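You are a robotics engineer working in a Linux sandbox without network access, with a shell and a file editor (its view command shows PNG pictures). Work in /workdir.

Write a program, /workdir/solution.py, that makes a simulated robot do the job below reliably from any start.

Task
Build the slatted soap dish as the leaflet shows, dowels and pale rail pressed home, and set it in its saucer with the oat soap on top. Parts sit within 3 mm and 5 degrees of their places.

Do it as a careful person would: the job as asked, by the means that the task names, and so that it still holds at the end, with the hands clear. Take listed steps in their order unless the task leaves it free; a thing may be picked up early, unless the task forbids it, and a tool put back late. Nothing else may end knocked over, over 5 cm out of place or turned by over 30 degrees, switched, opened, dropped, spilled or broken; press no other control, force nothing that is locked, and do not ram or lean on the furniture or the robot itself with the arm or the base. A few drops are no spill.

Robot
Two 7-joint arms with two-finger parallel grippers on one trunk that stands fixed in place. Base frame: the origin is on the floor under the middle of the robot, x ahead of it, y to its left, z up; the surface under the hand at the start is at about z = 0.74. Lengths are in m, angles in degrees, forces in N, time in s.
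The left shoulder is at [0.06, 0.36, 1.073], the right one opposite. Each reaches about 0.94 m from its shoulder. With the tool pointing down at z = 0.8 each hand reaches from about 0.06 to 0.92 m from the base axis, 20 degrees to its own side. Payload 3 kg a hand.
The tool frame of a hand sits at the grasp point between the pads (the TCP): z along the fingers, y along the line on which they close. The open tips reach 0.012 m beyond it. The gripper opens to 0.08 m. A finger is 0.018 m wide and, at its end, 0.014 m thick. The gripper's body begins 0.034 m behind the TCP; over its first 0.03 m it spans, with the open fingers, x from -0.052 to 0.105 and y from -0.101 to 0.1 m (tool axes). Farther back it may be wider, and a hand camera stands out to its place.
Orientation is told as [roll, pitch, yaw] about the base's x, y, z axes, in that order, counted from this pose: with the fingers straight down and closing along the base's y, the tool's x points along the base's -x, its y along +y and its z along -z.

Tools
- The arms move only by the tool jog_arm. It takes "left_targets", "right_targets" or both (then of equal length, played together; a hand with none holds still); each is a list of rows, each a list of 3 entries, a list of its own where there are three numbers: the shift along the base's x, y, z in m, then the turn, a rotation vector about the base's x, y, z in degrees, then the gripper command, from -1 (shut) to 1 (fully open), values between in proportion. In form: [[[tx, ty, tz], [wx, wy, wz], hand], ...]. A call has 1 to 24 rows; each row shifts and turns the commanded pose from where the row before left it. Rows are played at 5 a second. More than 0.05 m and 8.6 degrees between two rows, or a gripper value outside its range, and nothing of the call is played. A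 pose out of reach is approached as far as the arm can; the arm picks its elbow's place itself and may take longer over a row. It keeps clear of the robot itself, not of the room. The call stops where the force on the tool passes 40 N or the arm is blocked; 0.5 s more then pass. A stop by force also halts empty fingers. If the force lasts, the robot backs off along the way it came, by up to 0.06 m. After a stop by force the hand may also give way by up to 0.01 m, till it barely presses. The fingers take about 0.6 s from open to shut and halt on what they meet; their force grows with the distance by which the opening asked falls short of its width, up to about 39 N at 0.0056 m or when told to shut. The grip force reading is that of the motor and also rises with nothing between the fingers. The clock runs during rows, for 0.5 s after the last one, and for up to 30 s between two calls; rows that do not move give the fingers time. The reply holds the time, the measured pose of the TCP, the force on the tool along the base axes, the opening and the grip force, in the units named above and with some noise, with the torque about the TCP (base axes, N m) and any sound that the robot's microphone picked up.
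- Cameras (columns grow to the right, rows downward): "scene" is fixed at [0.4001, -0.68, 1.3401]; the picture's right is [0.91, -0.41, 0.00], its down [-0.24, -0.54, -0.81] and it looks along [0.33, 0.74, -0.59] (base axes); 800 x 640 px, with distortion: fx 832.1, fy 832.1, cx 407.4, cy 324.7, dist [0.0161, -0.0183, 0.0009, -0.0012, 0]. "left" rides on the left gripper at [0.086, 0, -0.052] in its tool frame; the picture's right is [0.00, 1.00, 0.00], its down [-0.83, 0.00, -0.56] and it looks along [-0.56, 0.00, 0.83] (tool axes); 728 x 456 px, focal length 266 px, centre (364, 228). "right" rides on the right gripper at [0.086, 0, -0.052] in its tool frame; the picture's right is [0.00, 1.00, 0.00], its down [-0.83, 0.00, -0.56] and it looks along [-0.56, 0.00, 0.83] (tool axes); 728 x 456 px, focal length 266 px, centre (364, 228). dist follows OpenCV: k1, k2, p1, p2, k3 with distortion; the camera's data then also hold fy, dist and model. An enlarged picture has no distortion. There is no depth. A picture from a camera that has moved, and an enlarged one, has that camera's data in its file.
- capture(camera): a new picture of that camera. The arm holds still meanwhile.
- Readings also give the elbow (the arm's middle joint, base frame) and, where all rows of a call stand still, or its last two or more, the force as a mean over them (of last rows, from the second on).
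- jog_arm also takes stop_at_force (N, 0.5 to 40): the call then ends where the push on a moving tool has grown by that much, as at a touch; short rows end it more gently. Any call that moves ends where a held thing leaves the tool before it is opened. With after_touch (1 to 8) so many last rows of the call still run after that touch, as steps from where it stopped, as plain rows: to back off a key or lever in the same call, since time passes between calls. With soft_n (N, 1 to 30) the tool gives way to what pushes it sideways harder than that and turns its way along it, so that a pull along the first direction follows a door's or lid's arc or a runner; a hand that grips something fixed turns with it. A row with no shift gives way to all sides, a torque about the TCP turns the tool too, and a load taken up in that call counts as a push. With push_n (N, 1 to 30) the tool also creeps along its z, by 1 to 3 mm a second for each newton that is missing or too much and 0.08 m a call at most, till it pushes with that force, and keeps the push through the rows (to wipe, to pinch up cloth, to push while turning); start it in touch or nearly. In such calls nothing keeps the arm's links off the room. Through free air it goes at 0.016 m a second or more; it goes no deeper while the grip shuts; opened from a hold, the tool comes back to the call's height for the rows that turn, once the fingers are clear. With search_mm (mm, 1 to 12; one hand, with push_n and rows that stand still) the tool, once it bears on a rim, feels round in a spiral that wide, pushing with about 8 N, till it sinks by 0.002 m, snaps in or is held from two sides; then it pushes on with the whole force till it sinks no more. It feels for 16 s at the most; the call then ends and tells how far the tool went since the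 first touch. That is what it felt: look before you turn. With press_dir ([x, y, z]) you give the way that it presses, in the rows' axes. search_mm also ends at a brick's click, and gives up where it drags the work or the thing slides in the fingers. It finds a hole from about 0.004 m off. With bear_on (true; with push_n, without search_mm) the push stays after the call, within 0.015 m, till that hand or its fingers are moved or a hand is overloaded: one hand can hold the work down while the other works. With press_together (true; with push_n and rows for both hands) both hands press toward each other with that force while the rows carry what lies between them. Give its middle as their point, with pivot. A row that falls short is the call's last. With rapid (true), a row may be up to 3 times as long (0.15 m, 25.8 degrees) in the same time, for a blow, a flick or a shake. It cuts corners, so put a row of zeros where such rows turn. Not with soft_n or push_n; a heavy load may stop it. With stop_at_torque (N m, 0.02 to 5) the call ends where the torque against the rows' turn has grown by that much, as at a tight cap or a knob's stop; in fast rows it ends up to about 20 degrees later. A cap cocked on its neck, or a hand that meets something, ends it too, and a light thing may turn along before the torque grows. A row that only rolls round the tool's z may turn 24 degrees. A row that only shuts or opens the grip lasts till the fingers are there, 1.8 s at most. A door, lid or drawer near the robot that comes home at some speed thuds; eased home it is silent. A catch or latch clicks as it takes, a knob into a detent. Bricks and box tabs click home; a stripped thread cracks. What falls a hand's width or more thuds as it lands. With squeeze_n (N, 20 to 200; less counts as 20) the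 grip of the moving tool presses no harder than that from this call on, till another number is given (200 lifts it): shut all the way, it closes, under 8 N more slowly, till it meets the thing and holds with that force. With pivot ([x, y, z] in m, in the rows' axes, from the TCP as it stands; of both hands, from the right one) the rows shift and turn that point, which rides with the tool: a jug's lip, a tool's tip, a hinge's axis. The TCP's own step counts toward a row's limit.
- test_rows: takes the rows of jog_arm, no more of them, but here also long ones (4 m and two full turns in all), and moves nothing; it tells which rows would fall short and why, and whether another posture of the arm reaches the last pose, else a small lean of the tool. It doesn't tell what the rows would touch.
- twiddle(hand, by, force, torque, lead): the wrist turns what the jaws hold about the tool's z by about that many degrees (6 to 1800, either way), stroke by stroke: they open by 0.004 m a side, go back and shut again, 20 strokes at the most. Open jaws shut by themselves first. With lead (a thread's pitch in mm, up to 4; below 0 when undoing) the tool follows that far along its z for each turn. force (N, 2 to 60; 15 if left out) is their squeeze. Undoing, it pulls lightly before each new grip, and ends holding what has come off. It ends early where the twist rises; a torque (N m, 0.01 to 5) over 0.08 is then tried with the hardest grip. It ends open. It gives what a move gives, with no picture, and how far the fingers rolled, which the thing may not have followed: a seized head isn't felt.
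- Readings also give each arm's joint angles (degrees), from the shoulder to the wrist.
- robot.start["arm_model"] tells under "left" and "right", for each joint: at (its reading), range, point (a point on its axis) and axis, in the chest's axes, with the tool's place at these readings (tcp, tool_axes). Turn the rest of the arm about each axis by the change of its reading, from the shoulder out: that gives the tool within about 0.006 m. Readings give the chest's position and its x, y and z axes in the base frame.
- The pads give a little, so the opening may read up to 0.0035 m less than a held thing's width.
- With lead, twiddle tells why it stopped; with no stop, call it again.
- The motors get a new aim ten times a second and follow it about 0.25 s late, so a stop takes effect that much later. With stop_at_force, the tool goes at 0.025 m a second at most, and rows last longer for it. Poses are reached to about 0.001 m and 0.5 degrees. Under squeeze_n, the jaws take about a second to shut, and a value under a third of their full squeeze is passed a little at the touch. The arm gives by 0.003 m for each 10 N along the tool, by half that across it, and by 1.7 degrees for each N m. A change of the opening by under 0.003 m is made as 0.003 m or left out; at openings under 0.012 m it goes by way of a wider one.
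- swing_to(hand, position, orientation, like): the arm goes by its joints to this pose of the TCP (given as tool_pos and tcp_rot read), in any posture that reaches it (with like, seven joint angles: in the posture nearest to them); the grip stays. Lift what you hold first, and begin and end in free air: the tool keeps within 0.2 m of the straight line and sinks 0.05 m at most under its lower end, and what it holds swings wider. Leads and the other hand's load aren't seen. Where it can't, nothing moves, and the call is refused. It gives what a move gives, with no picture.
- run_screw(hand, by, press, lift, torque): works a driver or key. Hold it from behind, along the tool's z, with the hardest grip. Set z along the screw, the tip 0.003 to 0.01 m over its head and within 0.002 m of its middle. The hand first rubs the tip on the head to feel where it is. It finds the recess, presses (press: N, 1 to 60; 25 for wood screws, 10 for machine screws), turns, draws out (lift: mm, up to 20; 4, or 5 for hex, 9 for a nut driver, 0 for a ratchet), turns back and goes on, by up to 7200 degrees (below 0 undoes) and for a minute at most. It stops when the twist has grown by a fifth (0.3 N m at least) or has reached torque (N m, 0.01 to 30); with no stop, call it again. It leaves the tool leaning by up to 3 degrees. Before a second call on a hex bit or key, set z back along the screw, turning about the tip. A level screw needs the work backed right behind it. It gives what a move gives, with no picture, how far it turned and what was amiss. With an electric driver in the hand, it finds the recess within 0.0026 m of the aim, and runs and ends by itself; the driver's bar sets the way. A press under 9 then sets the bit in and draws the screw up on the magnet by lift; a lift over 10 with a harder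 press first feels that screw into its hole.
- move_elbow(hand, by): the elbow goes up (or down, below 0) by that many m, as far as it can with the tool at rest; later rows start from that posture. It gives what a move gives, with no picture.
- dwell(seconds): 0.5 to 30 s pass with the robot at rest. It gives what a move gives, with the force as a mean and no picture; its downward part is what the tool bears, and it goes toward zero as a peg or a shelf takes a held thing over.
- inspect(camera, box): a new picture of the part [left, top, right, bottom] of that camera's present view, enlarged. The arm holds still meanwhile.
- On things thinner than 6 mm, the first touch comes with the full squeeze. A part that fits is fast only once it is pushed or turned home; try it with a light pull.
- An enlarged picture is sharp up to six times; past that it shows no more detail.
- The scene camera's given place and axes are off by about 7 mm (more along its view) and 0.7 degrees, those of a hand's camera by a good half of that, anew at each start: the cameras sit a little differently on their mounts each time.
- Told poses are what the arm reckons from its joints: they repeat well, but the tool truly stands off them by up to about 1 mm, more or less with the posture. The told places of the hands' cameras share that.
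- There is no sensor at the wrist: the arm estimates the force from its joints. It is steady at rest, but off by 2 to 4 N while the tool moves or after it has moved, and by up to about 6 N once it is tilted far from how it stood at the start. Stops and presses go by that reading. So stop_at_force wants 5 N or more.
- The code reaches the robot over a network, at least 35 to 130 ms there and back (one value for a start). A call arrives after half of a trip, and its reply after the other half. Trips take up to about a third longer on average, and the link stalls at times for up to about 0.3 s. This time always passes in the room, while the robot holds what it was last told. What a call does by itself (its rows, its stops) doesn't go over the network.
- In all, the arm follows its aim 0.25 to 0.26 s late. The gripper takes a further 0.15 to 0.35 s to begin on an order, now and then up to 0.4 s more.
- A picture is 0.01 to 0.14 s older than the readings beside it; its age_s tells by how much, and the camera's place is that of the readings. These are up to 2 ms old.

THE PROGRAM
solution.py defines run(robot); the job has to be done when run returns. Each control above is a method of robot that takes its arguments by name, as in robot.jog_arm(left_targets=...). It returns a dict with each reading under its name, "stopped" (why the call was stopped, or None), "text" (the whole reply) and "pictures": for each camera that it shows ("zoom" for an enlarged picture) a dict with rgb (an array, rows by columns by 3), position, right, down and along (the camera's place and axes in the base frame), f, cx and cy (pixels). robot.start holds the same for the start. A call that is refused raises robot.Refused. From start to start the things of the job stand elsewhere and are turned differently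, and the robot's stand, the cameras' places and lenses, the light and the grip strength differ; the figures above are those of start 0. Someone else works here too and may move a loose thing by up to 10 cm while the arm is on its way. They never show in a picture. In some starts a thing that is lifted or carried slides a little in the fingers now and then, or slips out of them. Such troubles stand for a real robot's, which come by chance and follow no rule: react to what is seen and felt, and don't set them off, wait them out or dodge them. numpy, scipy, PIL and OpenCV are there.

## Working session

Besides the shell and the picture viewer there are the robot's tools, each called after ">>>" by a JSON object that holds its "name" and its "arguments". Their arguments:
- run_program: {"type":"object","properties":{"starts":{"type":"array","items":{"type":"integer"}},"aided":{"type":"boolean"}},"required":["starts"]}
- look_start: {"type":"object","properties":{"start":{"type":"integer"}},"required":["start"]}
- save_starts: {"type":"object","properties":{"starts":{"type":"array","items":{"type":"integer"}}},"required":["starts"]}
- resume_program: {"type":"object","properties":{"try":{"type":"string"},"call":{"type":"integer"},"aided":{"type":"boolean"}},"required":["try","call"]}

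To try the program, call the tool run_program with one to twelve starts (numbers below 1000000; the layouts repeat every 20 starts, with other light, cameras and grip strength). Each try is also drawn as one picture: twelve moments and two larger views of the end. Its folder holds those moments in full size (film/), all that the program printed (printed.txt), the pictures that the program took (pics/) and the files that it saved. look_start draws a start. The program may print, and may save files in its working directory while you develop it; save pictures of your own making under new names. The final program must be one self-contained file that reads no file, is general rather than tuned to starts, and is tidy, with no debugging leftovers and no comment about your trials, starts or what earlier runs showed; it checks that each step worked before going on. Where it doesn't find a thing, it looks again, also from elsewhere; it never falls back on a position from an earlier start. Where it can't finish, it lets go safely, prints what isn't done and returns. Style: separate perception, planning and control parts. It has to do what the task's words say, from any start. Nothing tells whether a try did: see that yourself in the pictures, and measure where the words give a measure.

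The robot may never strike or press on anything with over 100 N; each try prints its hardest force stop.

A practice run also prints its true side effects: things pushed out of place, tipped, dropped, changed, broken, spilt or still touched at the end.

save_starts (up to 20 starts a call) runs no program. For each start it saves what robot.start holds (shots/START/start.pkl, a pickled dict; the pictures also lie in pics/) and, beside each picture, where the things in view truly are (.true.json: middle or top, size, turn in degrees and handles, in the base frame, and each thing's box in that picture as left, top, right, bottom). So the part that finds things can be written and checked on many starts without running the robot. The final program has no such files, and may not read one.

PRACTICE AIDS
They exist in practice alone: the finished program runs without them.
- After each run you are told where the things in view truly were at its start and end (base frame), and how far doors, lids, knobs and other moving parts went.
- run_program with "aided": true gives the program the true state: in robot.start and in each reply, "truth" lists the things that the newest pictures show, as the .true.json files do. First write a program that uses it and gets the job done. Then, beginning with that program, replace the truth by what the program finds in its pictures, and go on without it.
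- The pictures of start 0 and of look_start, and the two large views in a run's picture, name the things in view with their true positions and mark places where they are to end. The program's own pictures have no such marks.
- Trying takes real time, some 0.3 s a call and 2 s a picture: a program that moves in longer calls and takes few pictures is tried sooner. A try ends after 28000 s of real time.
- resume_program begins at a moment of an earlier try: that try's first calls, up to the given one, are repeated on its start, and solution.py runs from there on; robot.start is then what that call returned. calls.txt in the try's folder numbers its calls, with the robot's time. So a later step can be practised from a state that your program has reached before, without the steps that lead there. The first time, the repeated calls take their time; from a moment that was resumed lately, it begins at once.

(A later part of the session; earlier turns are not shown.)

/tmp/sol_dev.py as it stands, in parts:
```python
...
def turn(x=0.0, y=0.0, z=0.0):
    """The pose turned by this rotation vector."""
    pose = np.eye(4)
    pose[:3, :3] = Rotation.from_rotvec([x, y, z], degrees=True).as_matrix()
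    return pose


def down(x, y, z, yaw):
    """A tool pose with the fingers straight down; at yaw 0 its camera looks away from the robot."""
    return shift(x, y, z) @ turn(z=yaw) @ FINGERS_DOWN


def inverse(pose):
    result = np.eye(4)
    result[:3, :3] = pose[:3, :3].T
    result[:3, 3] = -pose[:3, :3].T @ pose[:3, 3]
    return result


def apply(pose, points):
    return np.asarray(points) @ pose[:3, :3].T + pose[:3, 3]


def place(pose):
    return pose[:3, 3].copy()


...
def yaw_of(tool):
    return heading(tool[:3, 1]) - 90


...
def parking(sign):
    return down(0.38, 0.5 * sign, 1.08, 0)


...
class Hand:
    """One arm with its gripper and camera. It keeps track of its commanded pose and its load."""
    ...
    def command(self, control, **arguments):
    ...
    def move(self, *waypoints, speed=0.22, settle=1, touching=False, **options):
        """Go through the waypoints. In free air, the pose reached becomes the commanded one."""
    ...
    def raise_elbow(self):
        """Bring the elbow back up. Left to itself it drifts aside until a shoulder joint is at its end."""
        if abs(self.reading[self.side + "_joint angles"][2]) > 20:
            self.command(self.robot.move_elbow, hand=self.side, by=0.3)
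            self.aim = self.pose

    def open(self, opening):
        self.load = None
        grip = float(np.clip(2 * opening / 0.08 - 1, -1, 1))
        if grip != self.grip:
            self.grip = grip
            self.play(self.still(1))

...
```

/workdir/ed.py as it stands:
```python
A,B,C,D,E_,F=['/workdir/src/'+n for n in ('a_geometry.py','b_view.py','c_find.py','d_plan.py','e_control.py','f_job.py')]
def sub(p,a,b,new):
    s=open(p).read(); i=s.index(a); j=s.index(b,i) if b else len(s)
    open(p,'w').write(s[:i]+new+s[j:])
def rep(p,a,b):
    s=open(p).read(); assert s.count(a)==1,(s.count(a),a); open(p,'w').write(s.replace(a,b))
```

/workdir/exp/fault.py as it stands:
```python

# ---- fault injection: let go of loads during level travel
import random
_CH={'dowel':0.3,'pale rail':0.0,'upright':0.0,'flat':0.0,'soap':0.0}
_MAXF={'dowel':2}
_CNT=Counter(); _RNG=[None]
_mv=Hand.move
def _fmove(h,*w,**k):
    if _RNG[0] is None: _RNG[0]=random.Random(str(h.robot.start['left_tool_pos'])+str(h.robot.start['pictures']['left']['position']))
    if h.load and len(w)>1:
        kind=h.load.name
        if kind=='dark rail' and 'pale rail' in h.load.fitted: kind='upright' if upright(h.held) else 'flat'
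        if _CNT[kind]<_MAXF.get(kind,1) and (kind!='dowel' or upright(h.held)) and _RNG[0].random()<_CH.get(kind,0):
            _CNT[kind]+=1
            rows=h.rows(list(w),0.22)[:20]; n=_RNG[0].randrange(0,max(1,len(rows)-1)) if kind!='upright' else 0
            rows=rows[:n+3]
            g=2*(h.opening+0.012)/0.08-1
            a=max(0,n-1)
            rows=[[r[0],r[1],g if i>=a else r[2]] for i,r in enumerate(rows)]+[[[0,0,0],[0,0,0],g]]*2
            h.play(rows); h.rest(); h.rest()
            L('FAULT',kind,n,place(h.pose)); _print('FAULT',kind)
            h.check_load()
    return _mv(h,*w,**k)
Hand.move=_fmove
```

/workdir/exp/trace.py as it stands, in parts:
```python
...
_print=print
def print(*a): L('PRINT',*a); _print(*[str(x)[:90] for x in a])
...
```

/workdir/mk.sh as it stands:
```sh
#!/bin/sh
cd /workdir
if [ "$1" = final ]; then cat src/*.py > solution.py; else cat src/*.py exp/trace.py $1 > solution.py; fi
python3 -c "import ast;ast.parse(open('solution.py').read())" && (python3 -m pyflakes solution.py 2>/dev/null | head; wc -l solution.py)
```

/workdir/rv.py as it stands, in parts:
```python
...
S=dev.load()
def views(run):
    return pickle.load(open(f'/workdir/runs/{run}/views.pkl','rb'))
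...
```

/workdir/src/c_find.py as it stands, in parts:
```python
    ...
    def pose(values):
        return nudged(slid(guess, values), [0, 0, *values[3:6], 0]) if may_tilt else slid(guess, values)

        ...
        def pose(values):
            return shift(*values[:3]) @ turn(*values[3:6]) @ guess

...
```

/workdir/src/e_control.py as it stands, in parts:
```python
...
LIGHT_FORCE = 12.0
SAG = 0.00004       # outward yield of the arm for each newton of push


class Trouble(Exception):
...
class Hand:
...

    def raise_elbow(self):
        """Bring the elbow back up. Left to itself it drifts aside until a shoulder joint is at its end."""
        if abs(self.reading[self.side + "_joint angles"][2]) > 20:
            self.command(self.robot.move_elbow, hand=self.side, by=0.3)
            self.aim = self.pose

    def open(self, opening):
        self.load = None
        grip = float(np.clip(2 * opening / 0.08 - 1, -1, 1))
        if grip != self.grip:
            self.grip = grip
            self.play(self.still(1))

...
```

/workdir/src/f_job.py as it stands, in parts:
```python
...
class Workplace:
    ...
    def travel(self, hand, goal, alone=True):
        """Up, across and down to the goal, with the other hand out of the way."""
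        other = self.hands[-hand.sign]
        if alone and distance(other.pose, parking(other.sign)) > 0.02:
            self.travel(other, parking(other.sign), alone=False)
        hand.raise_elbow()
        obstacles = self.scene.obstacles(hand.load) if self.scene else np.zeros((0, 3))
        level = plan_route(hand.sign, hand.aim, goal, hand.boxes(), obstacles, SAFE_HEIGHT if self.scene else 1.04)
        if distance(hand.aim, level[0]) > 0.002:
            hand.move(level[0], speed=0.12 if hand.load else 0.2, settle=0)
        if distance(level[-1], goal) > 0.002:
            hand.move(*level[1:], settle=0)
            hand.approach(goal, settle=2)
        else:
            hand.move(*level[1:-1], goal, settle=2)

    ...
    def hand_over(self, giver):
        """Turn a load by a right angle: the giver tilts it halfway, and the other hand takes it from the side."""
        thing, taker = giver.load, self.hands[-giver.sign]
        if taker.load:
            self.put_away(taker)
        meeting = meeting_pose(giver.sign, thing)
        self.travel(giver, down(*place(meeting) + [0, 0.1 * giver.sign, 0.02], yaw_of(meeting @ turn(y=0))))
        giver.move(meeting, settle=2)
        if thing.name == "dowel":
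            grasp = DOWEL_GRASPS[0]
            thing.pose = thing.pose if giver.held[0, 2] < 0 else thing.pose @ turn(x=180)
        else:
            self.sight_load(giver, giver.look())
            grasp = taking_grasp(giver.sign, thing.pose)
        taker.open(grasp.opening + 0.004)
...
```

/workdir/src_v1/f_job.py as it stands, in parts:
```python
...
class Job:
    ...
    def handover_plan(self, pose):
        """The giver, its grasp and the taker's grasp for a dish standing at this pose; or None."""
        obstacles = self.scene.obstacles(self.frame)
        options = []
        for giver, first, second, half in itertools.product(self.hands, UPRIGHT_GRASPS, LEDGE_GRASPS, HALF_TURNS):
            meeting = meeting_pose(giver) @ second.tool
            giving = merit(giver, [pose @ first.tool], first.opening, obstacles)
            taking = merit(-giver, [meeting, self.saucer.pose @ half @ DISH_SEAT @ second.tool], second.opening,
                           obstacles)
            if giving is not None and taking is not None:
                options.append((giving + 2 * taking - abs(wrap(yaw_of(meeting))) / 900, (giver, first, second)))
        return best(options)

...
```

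```bash
cd /workdir && python3 - <<'E'
from ed import *
rep(F,'yaw_of(meeting @ turn(y=0))','yaw_of(meeting)')
sub(E_,'    def raise_elbow(self):','    def open(self, opening):','''    def regain_posture(self):
        """Undo the arm's drift toward the ends of its joints: a wrist folded over, or an elbow sunk aside."""
        joints = self.reading[self.side + "_joint angles"]
        if joints[5] < 0 and self.pose[2, 3] > 0.9:
            self.command(self.robot.swing_to, hand=self.side, position=place(parking(self.sign)).tolist(),
                         orientation=[0.0, 0.0, 0.0], like=PARKED_JOINTS)
        elif abs(joints[2]) > 20:
            self.command(self.robot.move_elbow, hand=self.side, by=0.3)
        else:
            return
        self.aim = self.pose

''')
rep(E_,'''SAG = 0.00004       # outward yield of the arm for each newton of push
''','''SAG = 0.00004       # outward yield of the arm for each newton of push
PARKED_JOINTS = [-20.0, -36.0, -3.0, 152.0, -3.0, 65.0, -21.0]
''')
rep(F,'hand.raise_elbow()','hand.regain_posture()')
E
cat > exp/swing.py <<'E'

def run(robot):
    h=Hand(robot,'right')
    _print(h.reading['right_joint angles'],place(h.pose))
    h.regain_posture()
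    _print(h.reading['text'][:900])
    h.move(down(0.45,-0.2,1.0,0))
    _print(h.reading['right_joint angles'],place(h.pose))
E
./mk.sh exp/swing.py
```

```text
1762 solution.py
```

>>> {"name": "resume_program", "arguments": {"try": "022_start9", "call": 134, "aided": true}}

```text
start 9: the program ran to its end; ended at 283 s after 2 calls; force stops 0; side effects: dish dowel on the floor; picture: runs/023_start9/film.png
truly, at the start (base frame, m): drip saucer middle [0.567, -0.049, 0.746], turned -97.0 degrees; dark rail middle [0.401, 0.155, 0.747], turned 98.0 degrees; oat soap middle [0.356, -0.097, 0.753], turned 116.0 degrees; slat dowel middle [0.489, 0.249, 0.783], turned 86.0 degrees; slat dowel middle [0.486, 0.209, 0.783], turned 86.0 degrees; slat dowel middle [0.529, 0.246, 0.783], turned 86.0 degrees; slat dowel middle [0.526, 0.206, 0.783], turned 86.0 degrees; slat dowel middle [0.569, 0.244, 0.783], turned 86.0 degrees; slat dowel middle [0.566, 0.204, 0.783], turned 86.0 degrees; pale rail middle [0.527, -0.223, 0.747], turned 108.0 degrees; dowel block middle [0.528, 0.226, 0.752], turned -94.0 degrees; leaflet middle [0.792, -0.032, 0.873], turned -101.0 degrees; honey lip balm middle [0.555, -0.382, 0.776], turned -100.0 degrees; honey lip balm middle [0.505, -0.382, 0.776], turned -25.0 degrees; rose lip balm middle [0.455, -0.382, 0.776], turned -125.0 degrees; rose lip balm middle [0.555, -0.428, 0.776], turned -50.0 degrees
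truly, at the end (base frame, m): drip saucer middle [0.567, -0.049, 0.746], turned -97.0 degrees; dark rail middle [0.401, 0.154, 0.747], turned 98.0 degrees; oat soap middle [0.356, -0.097, 0.753], turned 116.0 degrees; slat dowel middle [0.175, 0.527, 0.005], turned -120.0 degrees; slat dowel middle [0.408, 0.106, 0.784], turned 47.0 degrees; slat dowel middle [0.529, 0.246, 0.783], turned 86.0 degrees; slat dowel middle [0.527, 0.206, 0.783], turned 86.0 degrees; slat dowel middle [0.569, 0.244, 0.783], turned 86.0 degrees; slat dowel middle [0.566, 0.204, 0.783], turned 86.0 degrees; pale rail middle [0.527, -0.223, 0.747], turned 108.0 degrees; rose lip balm middle [0.455, -0.382, 0.776], turned -125.0 degrees; honey lip balm middle [0.505, -0.382, 0.776], turned -25.0 degrees; honey lip balm middle [0.555, -0.382, 0.776], turned -100.0 degrees; mint lip balm middle [0.455, -0.428, 0.776], turned -75.0 degrees; mint lip balm middle [0.505, -0.428, 0.776], turned -150.0 degrees; pouring block middle [0.505, -0.405, 0.75], turned -90.0 degrees
[-73.3, 18.0, 85.2, 129.2, -163.5, -33.0, 108.2] [ 0.4496 -0.1992  1.0016]
time: 280.0
left_tool_pos: [0.3802, 0.5002, 1.0802]
left_tcp_rot: [0.0, 0.1, 0.4]
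left_ft_force: [1.3, 0.6, -0.1]
left_torque: [0.03, -0.04, -0.04]
left_opening: 0.0
left_grip_force: 23.4
left_joint angles: [-18.8, -36.4, -4.4, 151.5, -2.9, 64.9, -20.7]
left_elbow: [-0.0571, 0.3269, 1.376]
right_tool_pos: [0.3792, -0.4999, 1.0804]
right_tcp_rot: [0.0, -0.1, 0.0]
right_ft_force: [0.9, 0.9, -0.6]
right_torque: [0.05, 0.12, 0.03]
right_opening: 0.0238
right_grip_force: 0.0
right_joint angles: [-19.3, -36.7, -4.0, 151.8, -2.6, 64.8, -21.4]
right_elbow: [-0.058, -0.3249, 1.3748]
chest position: [-0.0, 0.0001, 1.073]
chest axes: [[1.0, -0.0001, 0.0], [0.0001, 1.0, 0.0], [0.0, 0.0, 1.0]]
[-2.2, -17.4, 24.6, 147.4, 9.5, 48.9, 15.1] [ 0.4508 -0.1998  0.9988]
```

```bash
cd /workdir && sed -i "s/^_CH=.*/_CH={'dowel':0.12,'pale rail':0.9,'upright':0.0,'flat':0.9,'soap':0.9}/; s/^_MAXF=.*/_MAXF={'dowel':1}/" exp/fault.py && ./mk.sh exp/fault.py
```

```text
1778 solution.py
```

>>> {"name": "run_program", "arguments": {"starts": [9,4,0,8], "aided": true}}

```text
start 9: the program ran to its end; ended at 552 s after 213 calls; force stops 0; side effects: dish dowel on the floor; picture: runs/024_start9/film.png
truly, at the start (base frame, m): drip saucer middle [0.567, -0.049, 0.746], turned -97.0 degrees; dark rail middle [0.401, 0.155, 0.747], turned 98.0 degrees; oat soap middle [0.356, -0.097, 0.753], turned 116.0 degrees; slat dowel middle [0.489, 0.249, 0.783], turned 86.0 degrees; slat dowel middle [0.486, 0.209, 0.783], turned 86.0 degrees; slat dowel middle [0.529, 0.246, 0.783], turned 86.0 degrees; slat dowel middle [0.526, 0.206, 0.783], turned 86.0 degrees; slat dowel middle [0.569, 0.244, 0.783], turned 86.0 degrees; slat dowel middle [0.566, 0.204, 0.783], turned 86.0 degrees; pale rail middle [0.527, -0.223, 0.747], turned 108.0 degrees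; dowel block middle [0.528, 0.226, 0.752], turned -94.0 degrees; leaflet middle [0.792, -0.032, 0.873], turned -101.0 degrees; honey lip balm middle [0.555, -0.382, 0.776], turned -100.0 degrees; honey lip balm middle [0.505, -0.382, 0.776], turned -25.0 degrees; rose lip balm middle [0.455, -0.382, 0.776], turned -125.0 degrees; rose lip balm middle [0.555, -0.428, 0.776], turned -50.0 degrees
truly, at the end (base frame, m): drip saucer middle [0.567, -0.049, 0.746], turned -97.0 degrees; dark rail middle [0.401, 0.155, 0.747], turned 98.0 degrees; oat soap middle [0.356, -0.097, 0.753], turned 116.0 degrees; slat dowel middle [0.408, 0.106, 0.784], turned 48.0 degrees; slat dowel middle [0.529, 0.246, 0.783], turned 86.0 degrees; slat dowel middle [0.526, 0.206, 0.783], turned 86.0 degrees; slat dowel middle [0.569, 0.244, 0.783], turned 86.0 degrees; slat dowel middle [0.566, 0.204, 0.783], turned 86.0 degrees; pale rail middle [0.527, -0.223, 0.747], turned 108.0 degrees; mint lip balm middle [0.455, -0.428, 0.776], turned -75.0 degrees; rose lip balm middle [0.455, -0.382, 0.776], turned -125.0 degrees; mint lip balm middle [0.505, -0.428, 0.776], turned -150.0 degrees; honey lip balm middle [0.505, -0.382, 0.776], turned -25.0 degrees; rose lip balm middle [0.555, -0.428, 0.776], turned -50.0 degrees; display stand middle [0.525, -0.59, 0.766], turned -90.0 degrees; pouring block middle [0.505, -0.405, 0.75], turned -90.0 degrees
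FAULT dowel
fit dowel 2: the dowel slipped out of the left hand
fit dowel 2: a dowel is not to be seen
fit dowel 2: a dowel is not to be seen
fit dowel 2: a dowel is not to be seen
fit dowel 2: a dowel is not to be seen
fit dowel 2: a dowel is not to be seen
fit dowel 2: a dowel is not to be seen
fit dowel 2: a dowel is not to be seen
fit dowel 2: a dowel is not to be seen
fit dowel 2: a dowel is not to be seen
fit dowel 2: a dowel is not to be seen
fit dowel 2: a dowel is not to be seen
Not done from this step on: fit dowel 2.

start 4: the program ran to its end; ended at 637 s after 339 calls; force stops 0; side effects: none; picture: runs/024_start4/film.png
truly, at the start (base frame, m): drip saucer middle [0.683, -0.033, 0.746], turned -78.0 degrees; dark rail middle [0.494, -0.02, 0.747], turned 2.0 degrees; oat soap middle [0.561, -0.157, 0.753], turned 92.0 degrees; slat dowel middle [0.66, 0.189, 0.783], turned 67.0 degrees; slat dowel middle [0.645, 0.153, 0.783], turned 67.0 degrees; slat dowel middle [0.697, 0.174, 0.783], turned 67.0 degrees; slat dowel middle [0.681, 0.137, 0.783], turned 67.0 degrees; slat dowel middle [0.734, 0.158, 0.783], turned 67.0 degrees; slat dowel middle [0.718, 0.121, 0.783], turned 67.0 degrees; pale rail middle [0.488, -0.304, 0.747], turned 9.0 degrees; dowel block middle [0.689, 0.155, 0.752], turned -113.0 degrees; honey lip balm middle [0.605, -0.432, 0.776], turned -25.0 degrees; rose lip balm middle [0.555, -0.432, 0.776], turned -125.0 degrees; honey lip balm middle [0.655, -0.432, 0.776], turned -100.0 degrees; mint lip balm middle [0.605, -0.478, 0.776], turned -150.0 degrees; mint lip balm middle [0.555, -0.478, 0.776], turned -75.0 degrees
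truly, at the end (base frame, m): drip saucer middle [0.683, -0.033, 0.746], turned -78.0 degrees; dark rail middle [0.494, -0.025, 0.747], turned 2.0 degrees; oat soap middle [0.561, -0.157, 0.753], turned 92.0 degrees; slat dowel middle [0.485, -0.025, 0.784], turned 13.0 degrees; slat dowel middle [0.543, -0.023, 0.784], turned 56.0 degrees; slat dowel middle [0.465, -0.026, 0.784], turned 55.0 degrees; slat dowel middle [0.524, -0.023, 0.784], turned 56.0 degrees; slat dowel middle [0.446, -0.027, 0.784], turned 36.0 degrees; slat dowel middle [0.504, -0.024, 0.784], turned 37.0 degrees; pale rail middle [0.493, -0.077, 0.747], turned 0.0 degrees; mint lip balm middle [0.555, -0.478, 0.776], turned -75.0 degrees; rose lip balm middle [0.555, -0.432, 0.776], turned -125.0 degrees; mint lip balm middle [0.605, -0.478, 0.776], turned -150.0 degrees; honey lip balm middle [0.605, -0.432, 0.776], turned -25.0 degrees; pouring block middle [0.605, -0.455, 0.75], turned -90.0 degrees; rose lip balm middle [0.655, -0.478, 0.776], turned -50.0 degrees
FAULT dowel
fit dowel 4: the dowel slipped out of the left hand
FAULT pale rail
fit the pale rail: the pale rail slipped out of the right hand
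fit the pale rail: there is no way to get at the pale rail
fit the pale rail: there is no way to get at the pale rail
fit the pale rail: there is no way to get at the pale rail
fit the pale rail: there is no way to get at the pale rail
fit the pale rail: there is no way to get at the pale rail
Not done from this step on: fit the pale rail.

start 0: the program ran to its end; ended at 846 s after 412 calls; force stops 0; side effects: none; picture: runs/024_start0/film.png
truly, at the start (base frame, m): drip saucer middle [0.709, -0.082, 0.746], turned -97.0 degrees; dark rail middle [0.507, -0.008, 0.747], turned 131.0 degrees; oat soap middle [0.706, -0.255, 0.753], turned 127.0 degrees; slat dowel middle [0.605, 0.112, 0.783], turned 103.0 degrees; slat dowel middle [0.613, 0.073, 0.783], turned 103.0 degrees; slat dowel middle [0.644, 0.121, 0.783], turned 103.0 degrees; slat dowel middle [0.652, 0.082, 0.783], turned 103.0 degrees; slat dowel middle [0.683, 0.13, 0.783], turned 103.0 degrees; slat dowel middle [0.692, 0.091, 0.783], turned 103.0 degrees; pale rail middle [0.571, -0.235, 0.747], turned 12.0 degrees; dowel block middle [0.648, 0.102, 0.752], turned -77.0 degrees; rose lip balm middle [0.555, -0.482, 0.776], turned -125.0 degrees; honey lip balm middle [0.605, -0.482, 0.776], turned -25.0 degrees; mint lip balm middle [0.555, -0.528, 0.776], turned -75.0 degrees; honey lip balm middle [0.655, -0.482, 0.776], turned -100.0 degrees; mint lip balm middle [0.605, -0.528, 0.776], turned -150.0 degrees
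truly, at the end (base frame, m): drip saucer middle [0.71, -0.082, 0.746], turned -97.0 degrees; dark rail middle [0.746, -0.086, 0.758], turned -97.0 degrees; oat soap middle [0.685, -0.12, 0.781], turned 95.0 degrees; slat dowel middle [0.714, -0.052, 0.758], turned -97.0 degrees; slat dowel middle [0.716, -0.033, 0.758], turned -97.0 degrees; slat dowel middle [0.709, -0.091, 0.758], turned -97.0 degrees; slat dowel middle [0.711, -0.072, 0.758], turned -97.0 degrees; slat dowel middle [0.704, -0.13, 0.757], turned -96.0 degrees; slat dowel middle [0.707, -0.111, 0.757], turned -97.0 degrees; pale rail middle [0.674, -0.077, 0.758], turned -97.0 degrees; rose lip balm middle [0.555, -0.482, 0.776], turned -125.0 degrees; mint lip balm middle [0.555, -0.528, 0.776], turned -75.0 degrees; honey lip balm middle [0.605, -0.482, 0.776], turned -25.0 degrees; mint lip balm middle [0.605, -0.528, 0.776], turned -150.0 degrees; pouring block middle [0.605, -0.505, 0.75], turned -90.0 degrees; honey lip balm middle [0.655, -0.482, 0.776], turned -100.0 degrees
FAULT flat
lay the dish in the saucer: the dark rail slipped out of the right hand
FAULT soap
lay the soap on the dish: the soap slipped out of the right hand
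lay the dish in the saucer: there is no way to get at the dark rail
lay the dish in the saucer: there is no way to get at the dark rail
lay the dish in the saucer: there is no way to get at the dark rail
lay the dish in the saucer: there is no way to get at the dark rail
lay the dish in the saucer: there is no way to get at the dark rail
Not done from this step on: lay the dish in the saucer.

start 8: the program ran to its end; ended at 1291 s after 509 calls; force stops 0; side effects: none; picture: runs/024_start8/film.png
truly, at the start (base frame, m): drip saucer middle [0.572, 0.009, 0.746], turned -81.0 degrees; dark rail middle [0.428, -0.285, 0.747], turned 126.0 degrees; oat soap middle [0.627, -0.218, 0.753], turned -68.0 degrees; slat dowel middle [0.5, 0.24, 0.783], turned 92.0 degrees; slat dowel middle [0.502, 0.2, 0.783], turned 92.0 degrees; slat dowel middle [0.54, 0.241, 0.783], turned 92.0 degrees; slat dowel middle [0.542, 0.201, 0.783], turned 92.0 degrees; slat dowel middle [0.58, 0.243, 0.783], turned 92.0 degrees; slat dowel middle [0.582, 0.203, 0.783], turned 92.0 degrees; pale rail middle [0.457, 0.077, 0.747], turned -83.0 degrees; honey lip balm middle [0.555, -0.382, 0.776], turned -100.0 degrees; honey lip balm middle [0.505, -0.382, 0.776], turned -25.0 degrees; dowel block middle [0.541, 0.221, 0.752], turned -88.0 degrees; rose lip balm middle [0.555, -0.428, 0.776], turned -50.0 degrees; leaflet middle [0.802, -0.034, 0.873], turned -89.0 degrees; mint lip balm middle [0.505, -0.428, 0.776], turned -150.0 degrees
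truly, at the end (base frame, m): drip saucer middle [0.572, 0.009, 0.746], turned -81.0 degrees; dark rail middle [0.458, -0.056, 0.747], turned 125.0 degrees; oat soap middle [0.627, -0.218, 0.753], turned -68.0 degrees; slat dowel middle [0.458, -0.057, 0.79], turned 67.0 degrees; slat dowel middle [0.486, -0.096, 0.784], turned 83.0 degrees; slat dowel middle [0.447, -0.04, 0.79], turned 51.0 degrees; slat dowel middle [0.476, -0.082, 0.784], turned 83.0 degrees; slat dowel middle [0.429, -0.017, 0.784], turned 48.0 degrees; slat dowel middle [0.467, -0.071, 0.792], turned 90.0 degrees; pale rail middle [0.457, 0.077, 0.747], turned -83.0 degrees; mint lip balm middle [0.455, -0.428, 0.776], turned -75.0 degrees; rose lip balm middle [0.455, -0.382, 0.776], turned -125.0 degrees; mint lip balm middle [0.505, -0.428, 0.776], turned -150.0 degrees; honey lip balm middle [0.505, -0.382, 0.776], turned -25.0 degrees; rose lip balm middle [0.555, -0.428, 0.776], turned -50.0 degrees; display stand middle [0.525, -0.59, 0.766], turned -90.0 degrees
fit dowel 4: the left hand missed the dark rail
fit dowel 5: the dark rail is not to be seen
fit dowel 5: the left hand missed the dark rail
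fit dowel 6: the dark rail is not to be seen
fit dowel 6: the dark rail is not to be seen
fit dowel 6: the dark rail is not to be seen
fit dowel 6: there is no way to get at the dark rail
fit dowel 6: the dark rail is not to be seen
fit dowel 6: the dark rail is not to be seen
fit dowel 6: the dark rail is not to be seen
fit dowel 6: the dark rail is not to be seen
fit dowel 6: the dark rail is not to be seen
true the dowels: the dark rail is not where it was
true the dowels: the dark rail is not where it was
true the dowels: the dark rail is not where it was
true the dowels: the dark rail is not where it was
true the dowels: the dark rail is not to be seen
true the dowels: the dark rail is not where it was
true the dowels: the dark rail is not where it was
Not done from this step on: true the dowels.
```

```bash
cd /workdir && grep -n "PRINT" runs/024_start8/trace.txt | head -3 | cut -c1-150; awk 'NR>=1' runs/024_start8/trace.txt | cut -c1-330 | sed -n '1,200p' | grep -n "" | sed -n '8,85p'
```

```text
66:[214 349s] PRINT fit dowel 4: the left hand missed the dark rail
72:[225 370s] PRINT fit dowel 5: the dark rail is not to be seen
93:[272 478s] PRINT fit dowel 5: the left hand missed the dark rail
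8:[22 44s]   search saucer (array([0.5711, 0.0097, 0.7465]), -81, array([0., 0., 1.]))
9:[22 44s]   search block (array([0.5409, 0.2224, 0.752 ]), 2, array([0., 0., 1.]))
10:[28 67s]   calibrate [-1.69 -3.75 -4.79  0.28  0.04  0.11] [0.99]
11:[36 90s]   calibrate [-2.23 -1.68  5.52  0.18 -0.02 -0.17] [0.99]
12:[40 99s]   locate dark rail v 14 [ 0.4278 -0.2844  0.7475] -54.4 d [-0.  -0.1 -0. ] q 1.0 seen 1.0
13:[43 104s]   take left dark rail [ 0.4283 -0.2845  0.7549] yaw -54 op 0.0248 34.2
14:[47 112s]   in hand dark rail v 15 [0.3 0.2 7.4] d [-0.1  0.5  0.  -0.   0.  -0. ] q 1.0 seen 0.71
15:[55 122s]   press 1.5:1(-0.0,-0.4) -0.2:2(0.1,-0.5) -0.3:6(-0.0,-0.4)
16:[58 126s]   DID move_aside ['dark rail']
17:[62 136s]   locate dowel v 16 [0.501  0.2009 0.783 ] -44.9 d [-0.2 -0.1  0.1] q 1.0 seen 0.67
18:[65 141s]   take left dowel [0.5016 0.2015 0.8064] yaw -45 op 0.0101 33.7
19:[69 147s]   in hand dowel v 17 [-0.2  0.5 23.2] d [-0.3  1.3 -0.2  0.   0.1 -0. ] q 1.0 seen 0.82
20:[69 147s]   locate dark rail v 17 [ 0.4604 -0.0597  0.7475] -54.8 d [ 0.4  0.3 -0.4] q 1.0 seen 0.5
21:[71 149s]   in hand dowel v 18 [-0.2  0.5 23.1] d [ 0.  -0.  -0.   0.   0.1 -0. ] q 1.0 seen 0.83
22:[71 149s]   locate dark rail v 18 [ 0.4604 -0.0597  0.7475] -54.8 d [-0.   0.   0.1] q 1.0 seen 0.52
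23:[82 162s]   jog left [ 0.4884 -0.0997  0.8081] op 0.0101 F [1.9, -1.1, 16.6]  ['heard: snap']
24:[84 164s]   press 9.7:1(-0.1,0.1) 8.0:2(0.1,0.0) 7.6:3(0.1,0.0) 7.0:6(0.2,-0.1) 6.2:10(0.4,-0.4) 5.8:12(0.3,-0.5) 4.7:15(0.3,-0.7) 4.4:17(0.4,-0.6) 3.2:18(0.5,-0.8) 1.0:17(0.5,-0.3)S 0.3:19(0.5,-0.4) 0.3:24(0.6,-0.6)
25:[89 172s]   locate dowel v 19 [0.5416 0.202  0.783 ] -44.9 d [ 0.2 -0.5  0.1] q 0.99 seen 0.67
26:[92 178s]   take left dowel [0.5412 0.2024 0.8069] yaw -45 op 0.0101 34.0
27:[96 184s]   in hand dowel v 20 [-0.4  0.2 23.9] d [ 0.3  0.3  0.  -0.1  0.1 -0. ] q 1.0 seen 0.83
28:[96 184s]   locate dark rail v 20 [ 0.4605 -0.0602  0.7475] -54.8 d [ 0.2 -0.5  0. ] q 1.0 seen 0.81
29:[98 186s]   in hand dowel v 21 [-0.3  0.3 24. ] d [ 0.2  0.1  0.1 -0.  -0.  -0. ] q 1.0 seen 0.83
30:[98 186s]   locate dark rail v 21 [ 0.4605 -0.06    0.7475] -54.7 d [-0.1  0.2  0.1] q 0.98 seen 0.69
31:[114 204s]   jog left [ 0.4773 -0.0845  0.8083] op 0.0101 F [-1.2, 1.2, 17.5]  ['heard: snap']
32:[116 206s]   press 9.3:-0(-0.6,0.2) 8.0:1(-0.5,-0.1) 7.1:3(-0.4,-0.2) 6.1:8(-0.3,-0.2) 6.0:8(-0.4,-0.0) 5.3:11(-0.4,-0.0) 4.6:15(-0.2,-0.3) 4.1:17(-0.0,-0.3) 1.9:18(0.1,-0.4) 0.3:18(0.3,-0.6)S -0.1:21(0.3,-0.6) -0.1:24(0.5,-0.8)
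33:[121 214s]   locate dowel v 22 [0.5815 0.2034 0.783 ] -59.9 d [ 0.2 -0.4  0.1] q 1.0 seen 0.67
34:[124 219s]   take left dowel [0.5815 0.2038 0.8068] yaw -60 op 0.0101 34.5
35:[128 225s]   in hand dowel v 23 [-0.1  0.2 23.9] d [ 0.2  0.4  0.1  0.1 -0.   0. ] q 0.94 seen 0.83
36:[128 225s]   locate dark rail v 23 [ 0.4598 -0.0599  0.7475] -54.9 d [-0.7  0.1 -0.2] q 0.96 seen 0.96
37:[130 227s]   in hand dowel v 24 [-5.3  0.3 36.8] d [-5.2  0.1 12.9 -0.1 -7.9 -0. ] q 0.74 seen 0.76
38:[130 227s]   locate dark rail v 24 [ 0.4596 -0.0601  0.7475] -54.9 d [-0.1 -0.2  0. ] q 0.96 seen 0.83
39:[132 230s]   in hand dowel v 25 [-5.3  0.3 36.9] d [-0.   0.   0.   0.  -0.1  0. ] q 0.73 seen 0.76
40:[132 230s]   locate dark rail v 25 [ 0.4595 -0.0598  0.7475] -54.9 d [-0.2  0.4 -0. ] q 0.94 seen 0.94
41:[134 233s]   in hand dowel v 26 [-4.7  0.4 37.1] d [ 0.6  0.1  0.3  0.  -0.2  0. ] q 0.73 seen 0.78
42:[134 233s]   locate dark rail v 26 [ 0.4595 -0.0597  0.7475] -54.9 d [ 0.1  0.  -0. ] q 0.98 seen 0.89
43:[147 248s]   press 9.8:-1(-0.1,0.2) 7.8:-0(-0.2,0.3) 5.8:0(-0.1,0.3) 4.1:-0(-0.0,0.3) 1.8:1(-0.2,0.3) -0.5:0(-0.3,0.2) -2.9:-1(-0.3,0.1) -4.2:0(-0.3,0.3) -4.7:5(-0.2,-0.0) -4.7:9(0.3,-0.5) -4.7:11(0.4,-0.5) -4.7:11(0.5,-0.5)
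44:[156 268s]   locate dark rail v 27 [ 0.4598 -0.06    0.7475] -54.8 d [ 0.2 -0.3  0.2] q 0.8 seen 1.77
45:[156 268s]   locate dark rail v 27 [ 0.4597 -0.06    0.7475] -54.7 d [ 0.2 -0.2  0.2] q 0.8 seen 1.77
46:[159 273s]   take right dark rail [ 0.4659 -0.0681  0.8083] yaw -235 op 0.009 33.5
47:[171 286s]   press 4.0:6(0.1,0.1) 4.0:9(0.1,0.2) 4.0:14(0.1,0.2) 3.9:19(0.1,0.1) 3.6:23(0.7,-0.5) 3.4:25(0.9,-0.8) -1.7:19(0.8,0.4) -1.7:22(0.8,0.4) -1.8:27(0.9,0.3) -2.9:28(1.2,-0.2) -4.3:27(1.1,-0.2) -6.5:28(0.6,0.0)
48:[175 291s]   DID press_dowel [3, (0.0, 0.0)]
49:[178 300s]   elbow left [ -6. -38. -16. 152. -11.  66. -14.] -> [ -9. -38. -14. 152.  -9.  65. -16.] [ 0.     -0.0006 -0.0002] 1.2
50:[181 304s]   locate dowel v 28 [0.5    0.2405 0.783 ] -29.9 d [-0.1 -0.6  0.1] q 1.0 seen 0.67
51:[184 309s]   take left dowel [0.5    0.2407 0.8073] yaw -30 op 0.0097 33.8
52:[188 315s]   in hand dowel v 29 [-0.3  0.4 24.2] d [-0.1  0.7 -0.1  0.   0.   0. ] q 0.84 seen 0.83
53:[188 315s]   locate dark rail v 29 [ 0.4582 -0.0562  0.7475] -54.3 d [-1.6  3.8  0.4] q 0.76 seen 0.85
54:[188 315s]   locate dark rail v 29 [ 0.4581 -0.0562  0.7475] -54.3 d [-1.6  3.8  0.4] q 0.75 seen 0.85
55:[190 318s]   in hand dowel v 30 [-2.8  0.5 31.6] d [-2.5  0.   7.4 -0.1 -4.9 -0. ] q 0.75 seen 0.72
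56:[190 318s]   locate dark rail v 30 [ 0.458  -0.0559  0.7475] -54.5 d [-0.2  0.3 -0.1] q 0.81 seen 0.9
57:[190 318s]   locate dark rail v 30 [ 0.458  -0.0559  0.7475] -54.5 d [-0.2  0.3 -0.1] q 0.81 seen 0.9
58:[192 321s]   in hand dowel v 31 [-2.8  0.2 31.5] d [-0.  -0.2 -0.  -0.   0.  -0. ] q 0.69 seen 0.73
59:[192 321s]   locate dark rail v 31 [ 0.458  -0.056   0.7475] -54.4 d [ 0.  -0.1  0.1] q 0.82 seen 1.01
60:[192 321s]   locate dark rail v 31 [ 0.458  -0.056   0.7475] -54.4 d [ 0.  -0.1  0.1] q 0.82 seen 1.01
61:[194 324s]   in hand dowel v 32 [-3.1  0.4 31.5] d [-0.2  0.1 -0.  -0.  -0.1 -0. ] q 0.69 seen 0.73
62:[194 324s]   locate dark rail v 32 [ 0.4582 -0.0563  0.7475] -54.4 d [ 0.2 -0.3 -0. ] q 0.79 seen 0.92
63:[194 324s]   locate dark rail v 32 [ 0.4582 -0.0563  0.7475] -54.4 d [ 0.2 -0.3 -0. ] q 0.8 seen 0.92
64:[204 336s]   press 9.5:-1(-0.1,-0.1) 8.2:-1(0.0,-0.3) 5.5:0(-0.2,-0.3) 3.5:0(-0.3,0.1) 1.5:0(-0.1,0.0) 1.5:4(0.0,-0.2) 1.5:8(-0.1,-0.3) 1.5:10(0.0,-0.2)
65:[209 341s]   locate dark rail v 33 [ 0.4577 -0.0554  0.7475] -54.4 d [-0.5  0.9 -0. ] q 0.95 seen 1.5
66:[214 349s] PRINT fit dowel 4: the left hand missed the dark rail
67:[222 366s]   elbow right [ 17.  -8. -22. 132.  -4.  55. -93.] -> [ 17.  -8. -22. 132.  -4.  55. -93.] [0. 0. 0.] 1.1
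68:[225 370s]   search block (array([0.5404, 0.2237, 0.752 ]), 2, array([0., 0., 1.]))
69:[225 370s]   search saucer (array([0.5709, 0.0099, 0.7465]), -81, array([0., 0., 1.]))
70:[225 370s]   search pale rail (array([0.4564, 0.0786, 0.7475]), -83, array([0., 0., 1.]))
71:[225 370s]   search dark rail None
72:[225 370s] PRINT fit dowel 5: the dark rail is not to be seen
73:[229 398s]   elbow left [ 14.  -4.  32. 124.   3.  59.  44.] -> [ 14.  -4.  32. 124.   3.  59.  44.] [ 0.      0.0001 -0.0001] 1.1
74:[236 411s]   search block (array([0.5412, 0.2223, 0.752 ]), 2, array([0., 0., 1.]))
75:[236 411s]   search saucer (array([0.5714, 0.0094, 0.7465]), -81, array([0., 0., 1.]))
76:[236 411s]   search pale rail (array([0.457 , 0.0781, 0.7475]), -83, array([0., 0., 1.]))
77:[236 411s]   search dark rail (array([ 0.4585, -0.0563,  0.7475]), -54, array([0., 0., 1.]))
78:[236 411s]   search soap (array([ 0.6272, -0.2167,  0.753 ]), -68, array([0., 0., 1.]))
79:[236 411s]   DID look_again []
80:[239 434s]   locate dowel v 42 [0.5401 0.242  0.783 ] -30.0 d [-0.2 -0.4  0. ] q 1.0 seen 0.67
81:[242 439s]   take left dowel [0.54   0.2422 0.8071] yaw -30 op 0.0097 33.9
82:[246 445s]   in hand dowel v 43 [-5.   0.4 36.6] d [-4.8  0.5 12.5 -0.1 -7.5 -0. ] q 0.73 seen 0.74
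83:[246 445s]   locate dark rail v 43 [ 0.458  -0.0562  0.7475] -54.3 d [ 0.3 -0.8  0.1] q 0.8 seen 0.91
84:[246 445s]   locate dark rail v 43 [ 0.458  -0.0562  0.7475] -54.3 d [ 0.3 -0.8  0.1] q 0.8 seen 0.91
85:[248 448s]   in hand dowel v 44 [-4.6  0.5 36.5] d [ 0.4  0.1 -0.  -0.   0.2 -0. ] q 0.71 seen 0.74
```

View /workdir/runs/024_start8/film.png

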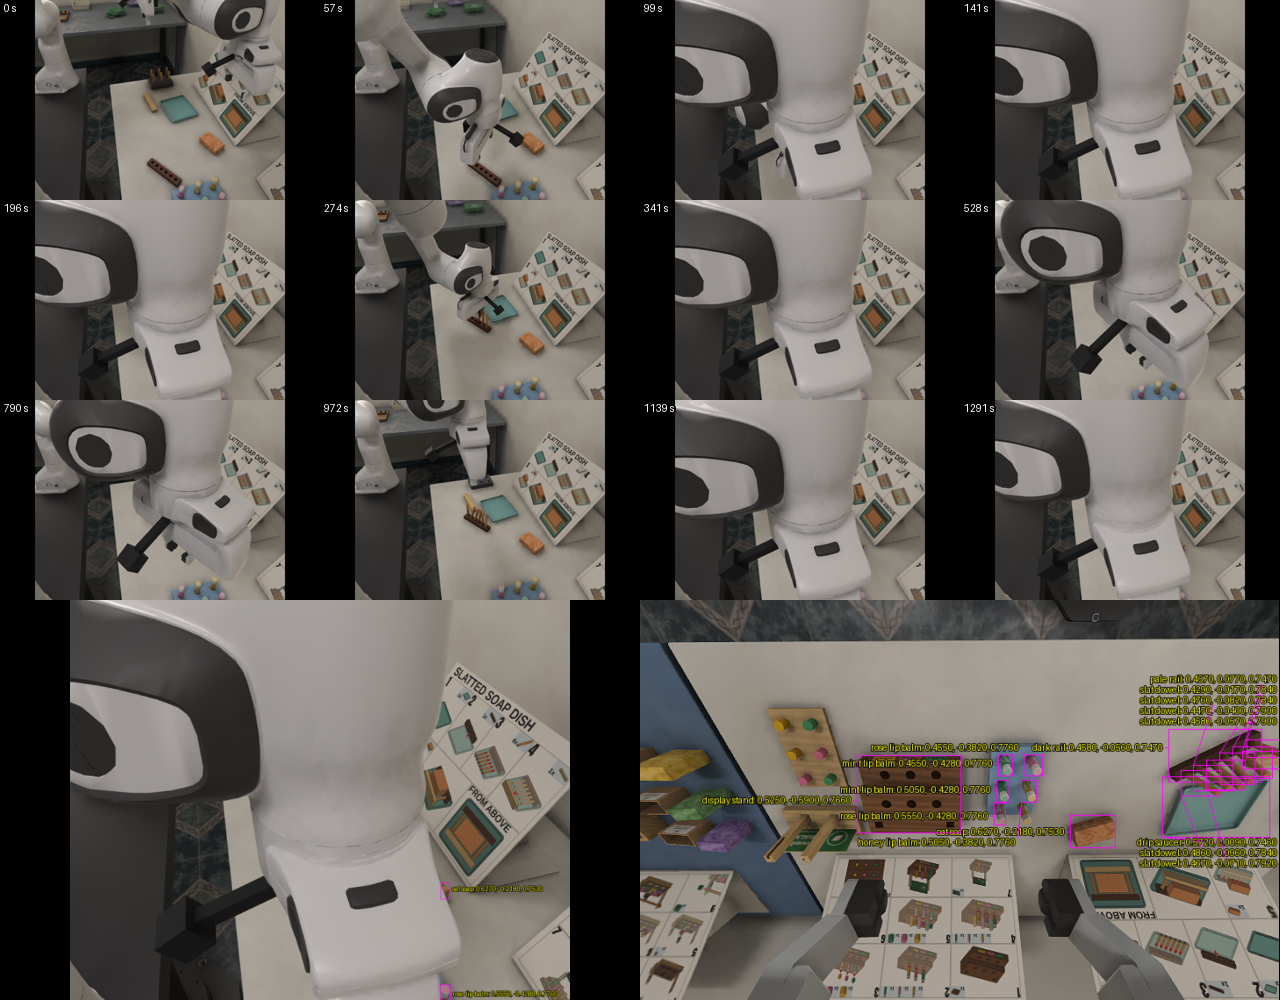

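```bash
cd /workdir && cat rv.py dev.py mont.py | head -80; cat > t.py <<'E'
from rv import *
vs=views('024_start8')
for i in (23,24,25,26,27,29,30,32,33,43,44):
    d=vs[i]; tool=d['args'][0]
    out=[]
    for t in d['truth'] or []:
        if 'dowel' in t['name'] and 'block' not in t['name']:
            c=S.apply(S.inverse(tool),np.array(t['centre']))
            if np.linalg.norm(c[:2])<0.02: out.append(((c*1000).round(1),{k:v for k,v in t.items() if k not in('name','centre','box')}))
    print(i,out)
ims=[cv2.resize(np.asarray(vs[i]['pic']['rgb']),(728,456)) for i in (23,24,26,27,32,33)]
cv2.imwrite('v/a.png',np.vstack([np.hstack(ims[k:k+2]) for k in (0,2,4)])[...,::-1])
E
python3 t.py
```

```text
import pickle,sys,numpy as np,cv2,dev
from mont import mont
S=dev.load()
def views(run):
    return pickle.load(open(f'/workdir/runs/{run}/views.pkl','rb'))
def V(d):
    return S.View(d['pic'],*d['args'])
def tr(d,*names):
    for t in d['truth'] or []:
        if any(n in t['name'] for n in names): print('   ',t['name'],t.get('middle'),{k:v for k,v in t.items() if k not in('name','middle','boxes','box','size')})
def show(run,idx,out='v/a.png',cols=2,w=700):
    vs=views(run); mont([np.asarray(vs[i]['pic']['rgb'])[:,:,::-1].copy() for i in idx],out,cols,w)
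import glob,pickle,numpy as np,cv2,os
_ns={}
def load(*names):
    src=''.join(open(f).read() for f in sorted(glob.glob('/workdir/src/*.py')) if not names or os.path.basename(f)[0] in names)
    import types,sys
    m=types.ModuleType('sol'); sys.modules['sol']=m
    open('/tmp/sol_dev.py','w').write(src)
    exec(compile(src,'/tmp/sol_dev.py','exec'),m.__dict__)
    return m
def tool_of(S,st,h):
    T=S.shift(*st[h+'_tool_pos']); T[:3,:3]=S.Rotation.from_euler('xyz',st[h+'_tcp_rot'],degrees=True).as_matrix(); return T@S.FINGERS_DOWN
def draw(S,view,pieces,k=2,crop=True,others=[],reach=3):
    im=cv2.resize(np.clip(view.rgb*150/view.white,0,255).astype(np.uint8)[:,:,::-1],None,fx=k,fy=k,interpolation=cv2.INTER_CUBIC)
    allp=[]
    for i,(s,p) in enumerate(pieces):
        pts,n=S.outline(view,s,p)
        if not len(pts): continue
        W=S.apply(p,pts); px=view.project(W); allp.append(px)
        if s.colour is None:
            for q in px: cv2.circle(im,tuple(int(v) for v in (q+.5)*k),1,(255,0,255),-1)
            continue
        free=S.in_sight(view,W,s.colour,pieces[:i]+pieces[i+1:]+others)
        off,clear=S.find_edges(view,px,n,reach,s.colour)
        for q,f,o,c,nn in zip(px,free,off,clear,n):
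            if not f: continue
            cv2.circle(im,tuple(int(v) for v in (q+.5)*k),1,(0,255,0) if c else (0,0,255),-1)
            if c and abs(o)>0.8: cv2.circle(im,tuple(int(v) for v in (q+o*nn+.5)*k),1,(255,255,0),-1)
    if crop and allp:
        a=np.vstack(allp); l,t=np.maximum((a.min(0)-15)*k,0).astype(int); r,b=((a.max(0)+15)*k).astype(int); im=im[t:b,l:r]
    return im
np.set_printoptions(precision=4,suppress=True,linewidth=160)
import sys,cv2,numpy as np
def mont(files,out,cols=2,w=800):
    ims=[]
    for f in files:
        im=cv2.imread(f) if isinstance(f,str) else f
        s=w/im.shape[1]; im=cv2.resize(im,None,fx=s,fy=s,interpolation=cv2.INTER_AREA if s<1 else cv2.INTER_CUBIC)
        if isinstance(f,str): cv2.putText(im,f.split('/')[-1][:-4],(5,18),0,0.55,(0,255,255),1)
        ims.append(im)
    h=max(i.shape[0] for i in ims)
    ims=[np.pad(i,((0,h-i.shape[0]),(0,w-i.shape[1]),(0,0))) for i in ims]
    while len(ims)%cols: ims.append(np.zeros_like(ims[0]))
    cv2.imwrite(out,np.vstack([np.hstack(ims[k:k+cols]) for k in range(0,len(ims),cols)]))
if __name__=='__main__':
    mont(sys.argv[4:],sys.argv[1],int(sys.argv[2]),int(sys.argv[3]))
23 [(array([-1. , -0.2, 24.1]), {'size': [0.01, 0.01, 0.076], 'yaw': 96.0, 'tilt': 0, 'foot_top_z': [0.785, 0.861]})]
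24 [(array([-1.2,  0.1, 24.3]), {'size': [0.01, 0.01, 0.076], 'yaw': 97.0, 'tilt': 0, 'foot_top_z': [0.76, 0.836]})]
25 [(array([-1.1,  0.5, 23.8]), {'size': [0.01, 0.01, 0.076], 'yaw': 96.0, 'tilt': 8, 'foot_top_z': [0.797, 0.875]})]
26 [(array([-1.1, -0.1, 24.7]), {'size': [0.01, 0.01, 0.076], 'yaw': 96.0, 'tilt': 8, 'foot_top_z': [0.773, 0.85]})]
27 [(array([ 3.1,  0. , 65.8]), {'size': [0.01, 0.01, 0.076], 'yaw': 93.0, 'tilt': 16, 'foot_top_z': [0.754, 0.831]})]
29 [(array([-1.1, -0.4, 23.8]), {'size': [0.01, 0.01, 0.076], 'yaw': 68.0, 'tilt': 0, 'foot_top_z': [0.786, 0.862]})]
30 [(array([-1.3, -0.3, 24.1]), {'size': [0.01, 0.01, 0.076], 'yaw': 69.0, 'tilt': 0, 'foot_top_z': [0.76, 0.836]})]
32 [(array([-0.6,  0.4, 23.9]), {'size': [0.01, 0.01, 0.076], 'yaw': 69.0, 'tilt': 5, 'foot_top_z': [0.767, 0.844]})]
33 [(array([-9.7, -1. , 67.8]), {'size': [0.01, 0.01, 0.076], 'yaw': 67.0, 'tilt': 15, 'foot_top_z': [0.751, 0.828]})]
43 [(array([-1.1,  0.2, 23.8]), {'size': [0.01, 0.01, 0.076], 'yaw': 69.0, 'tilt': 0, 'foot_top_z': [0.785, 0.861]})]
44 [(array([-0.4,  0.6, 24.7]), {'size': [0.01, 0.01, 0.076], 'yaw': 69.0, 'tilt': 7, 'foot_top_z': [0.798, 0.875]})]
```

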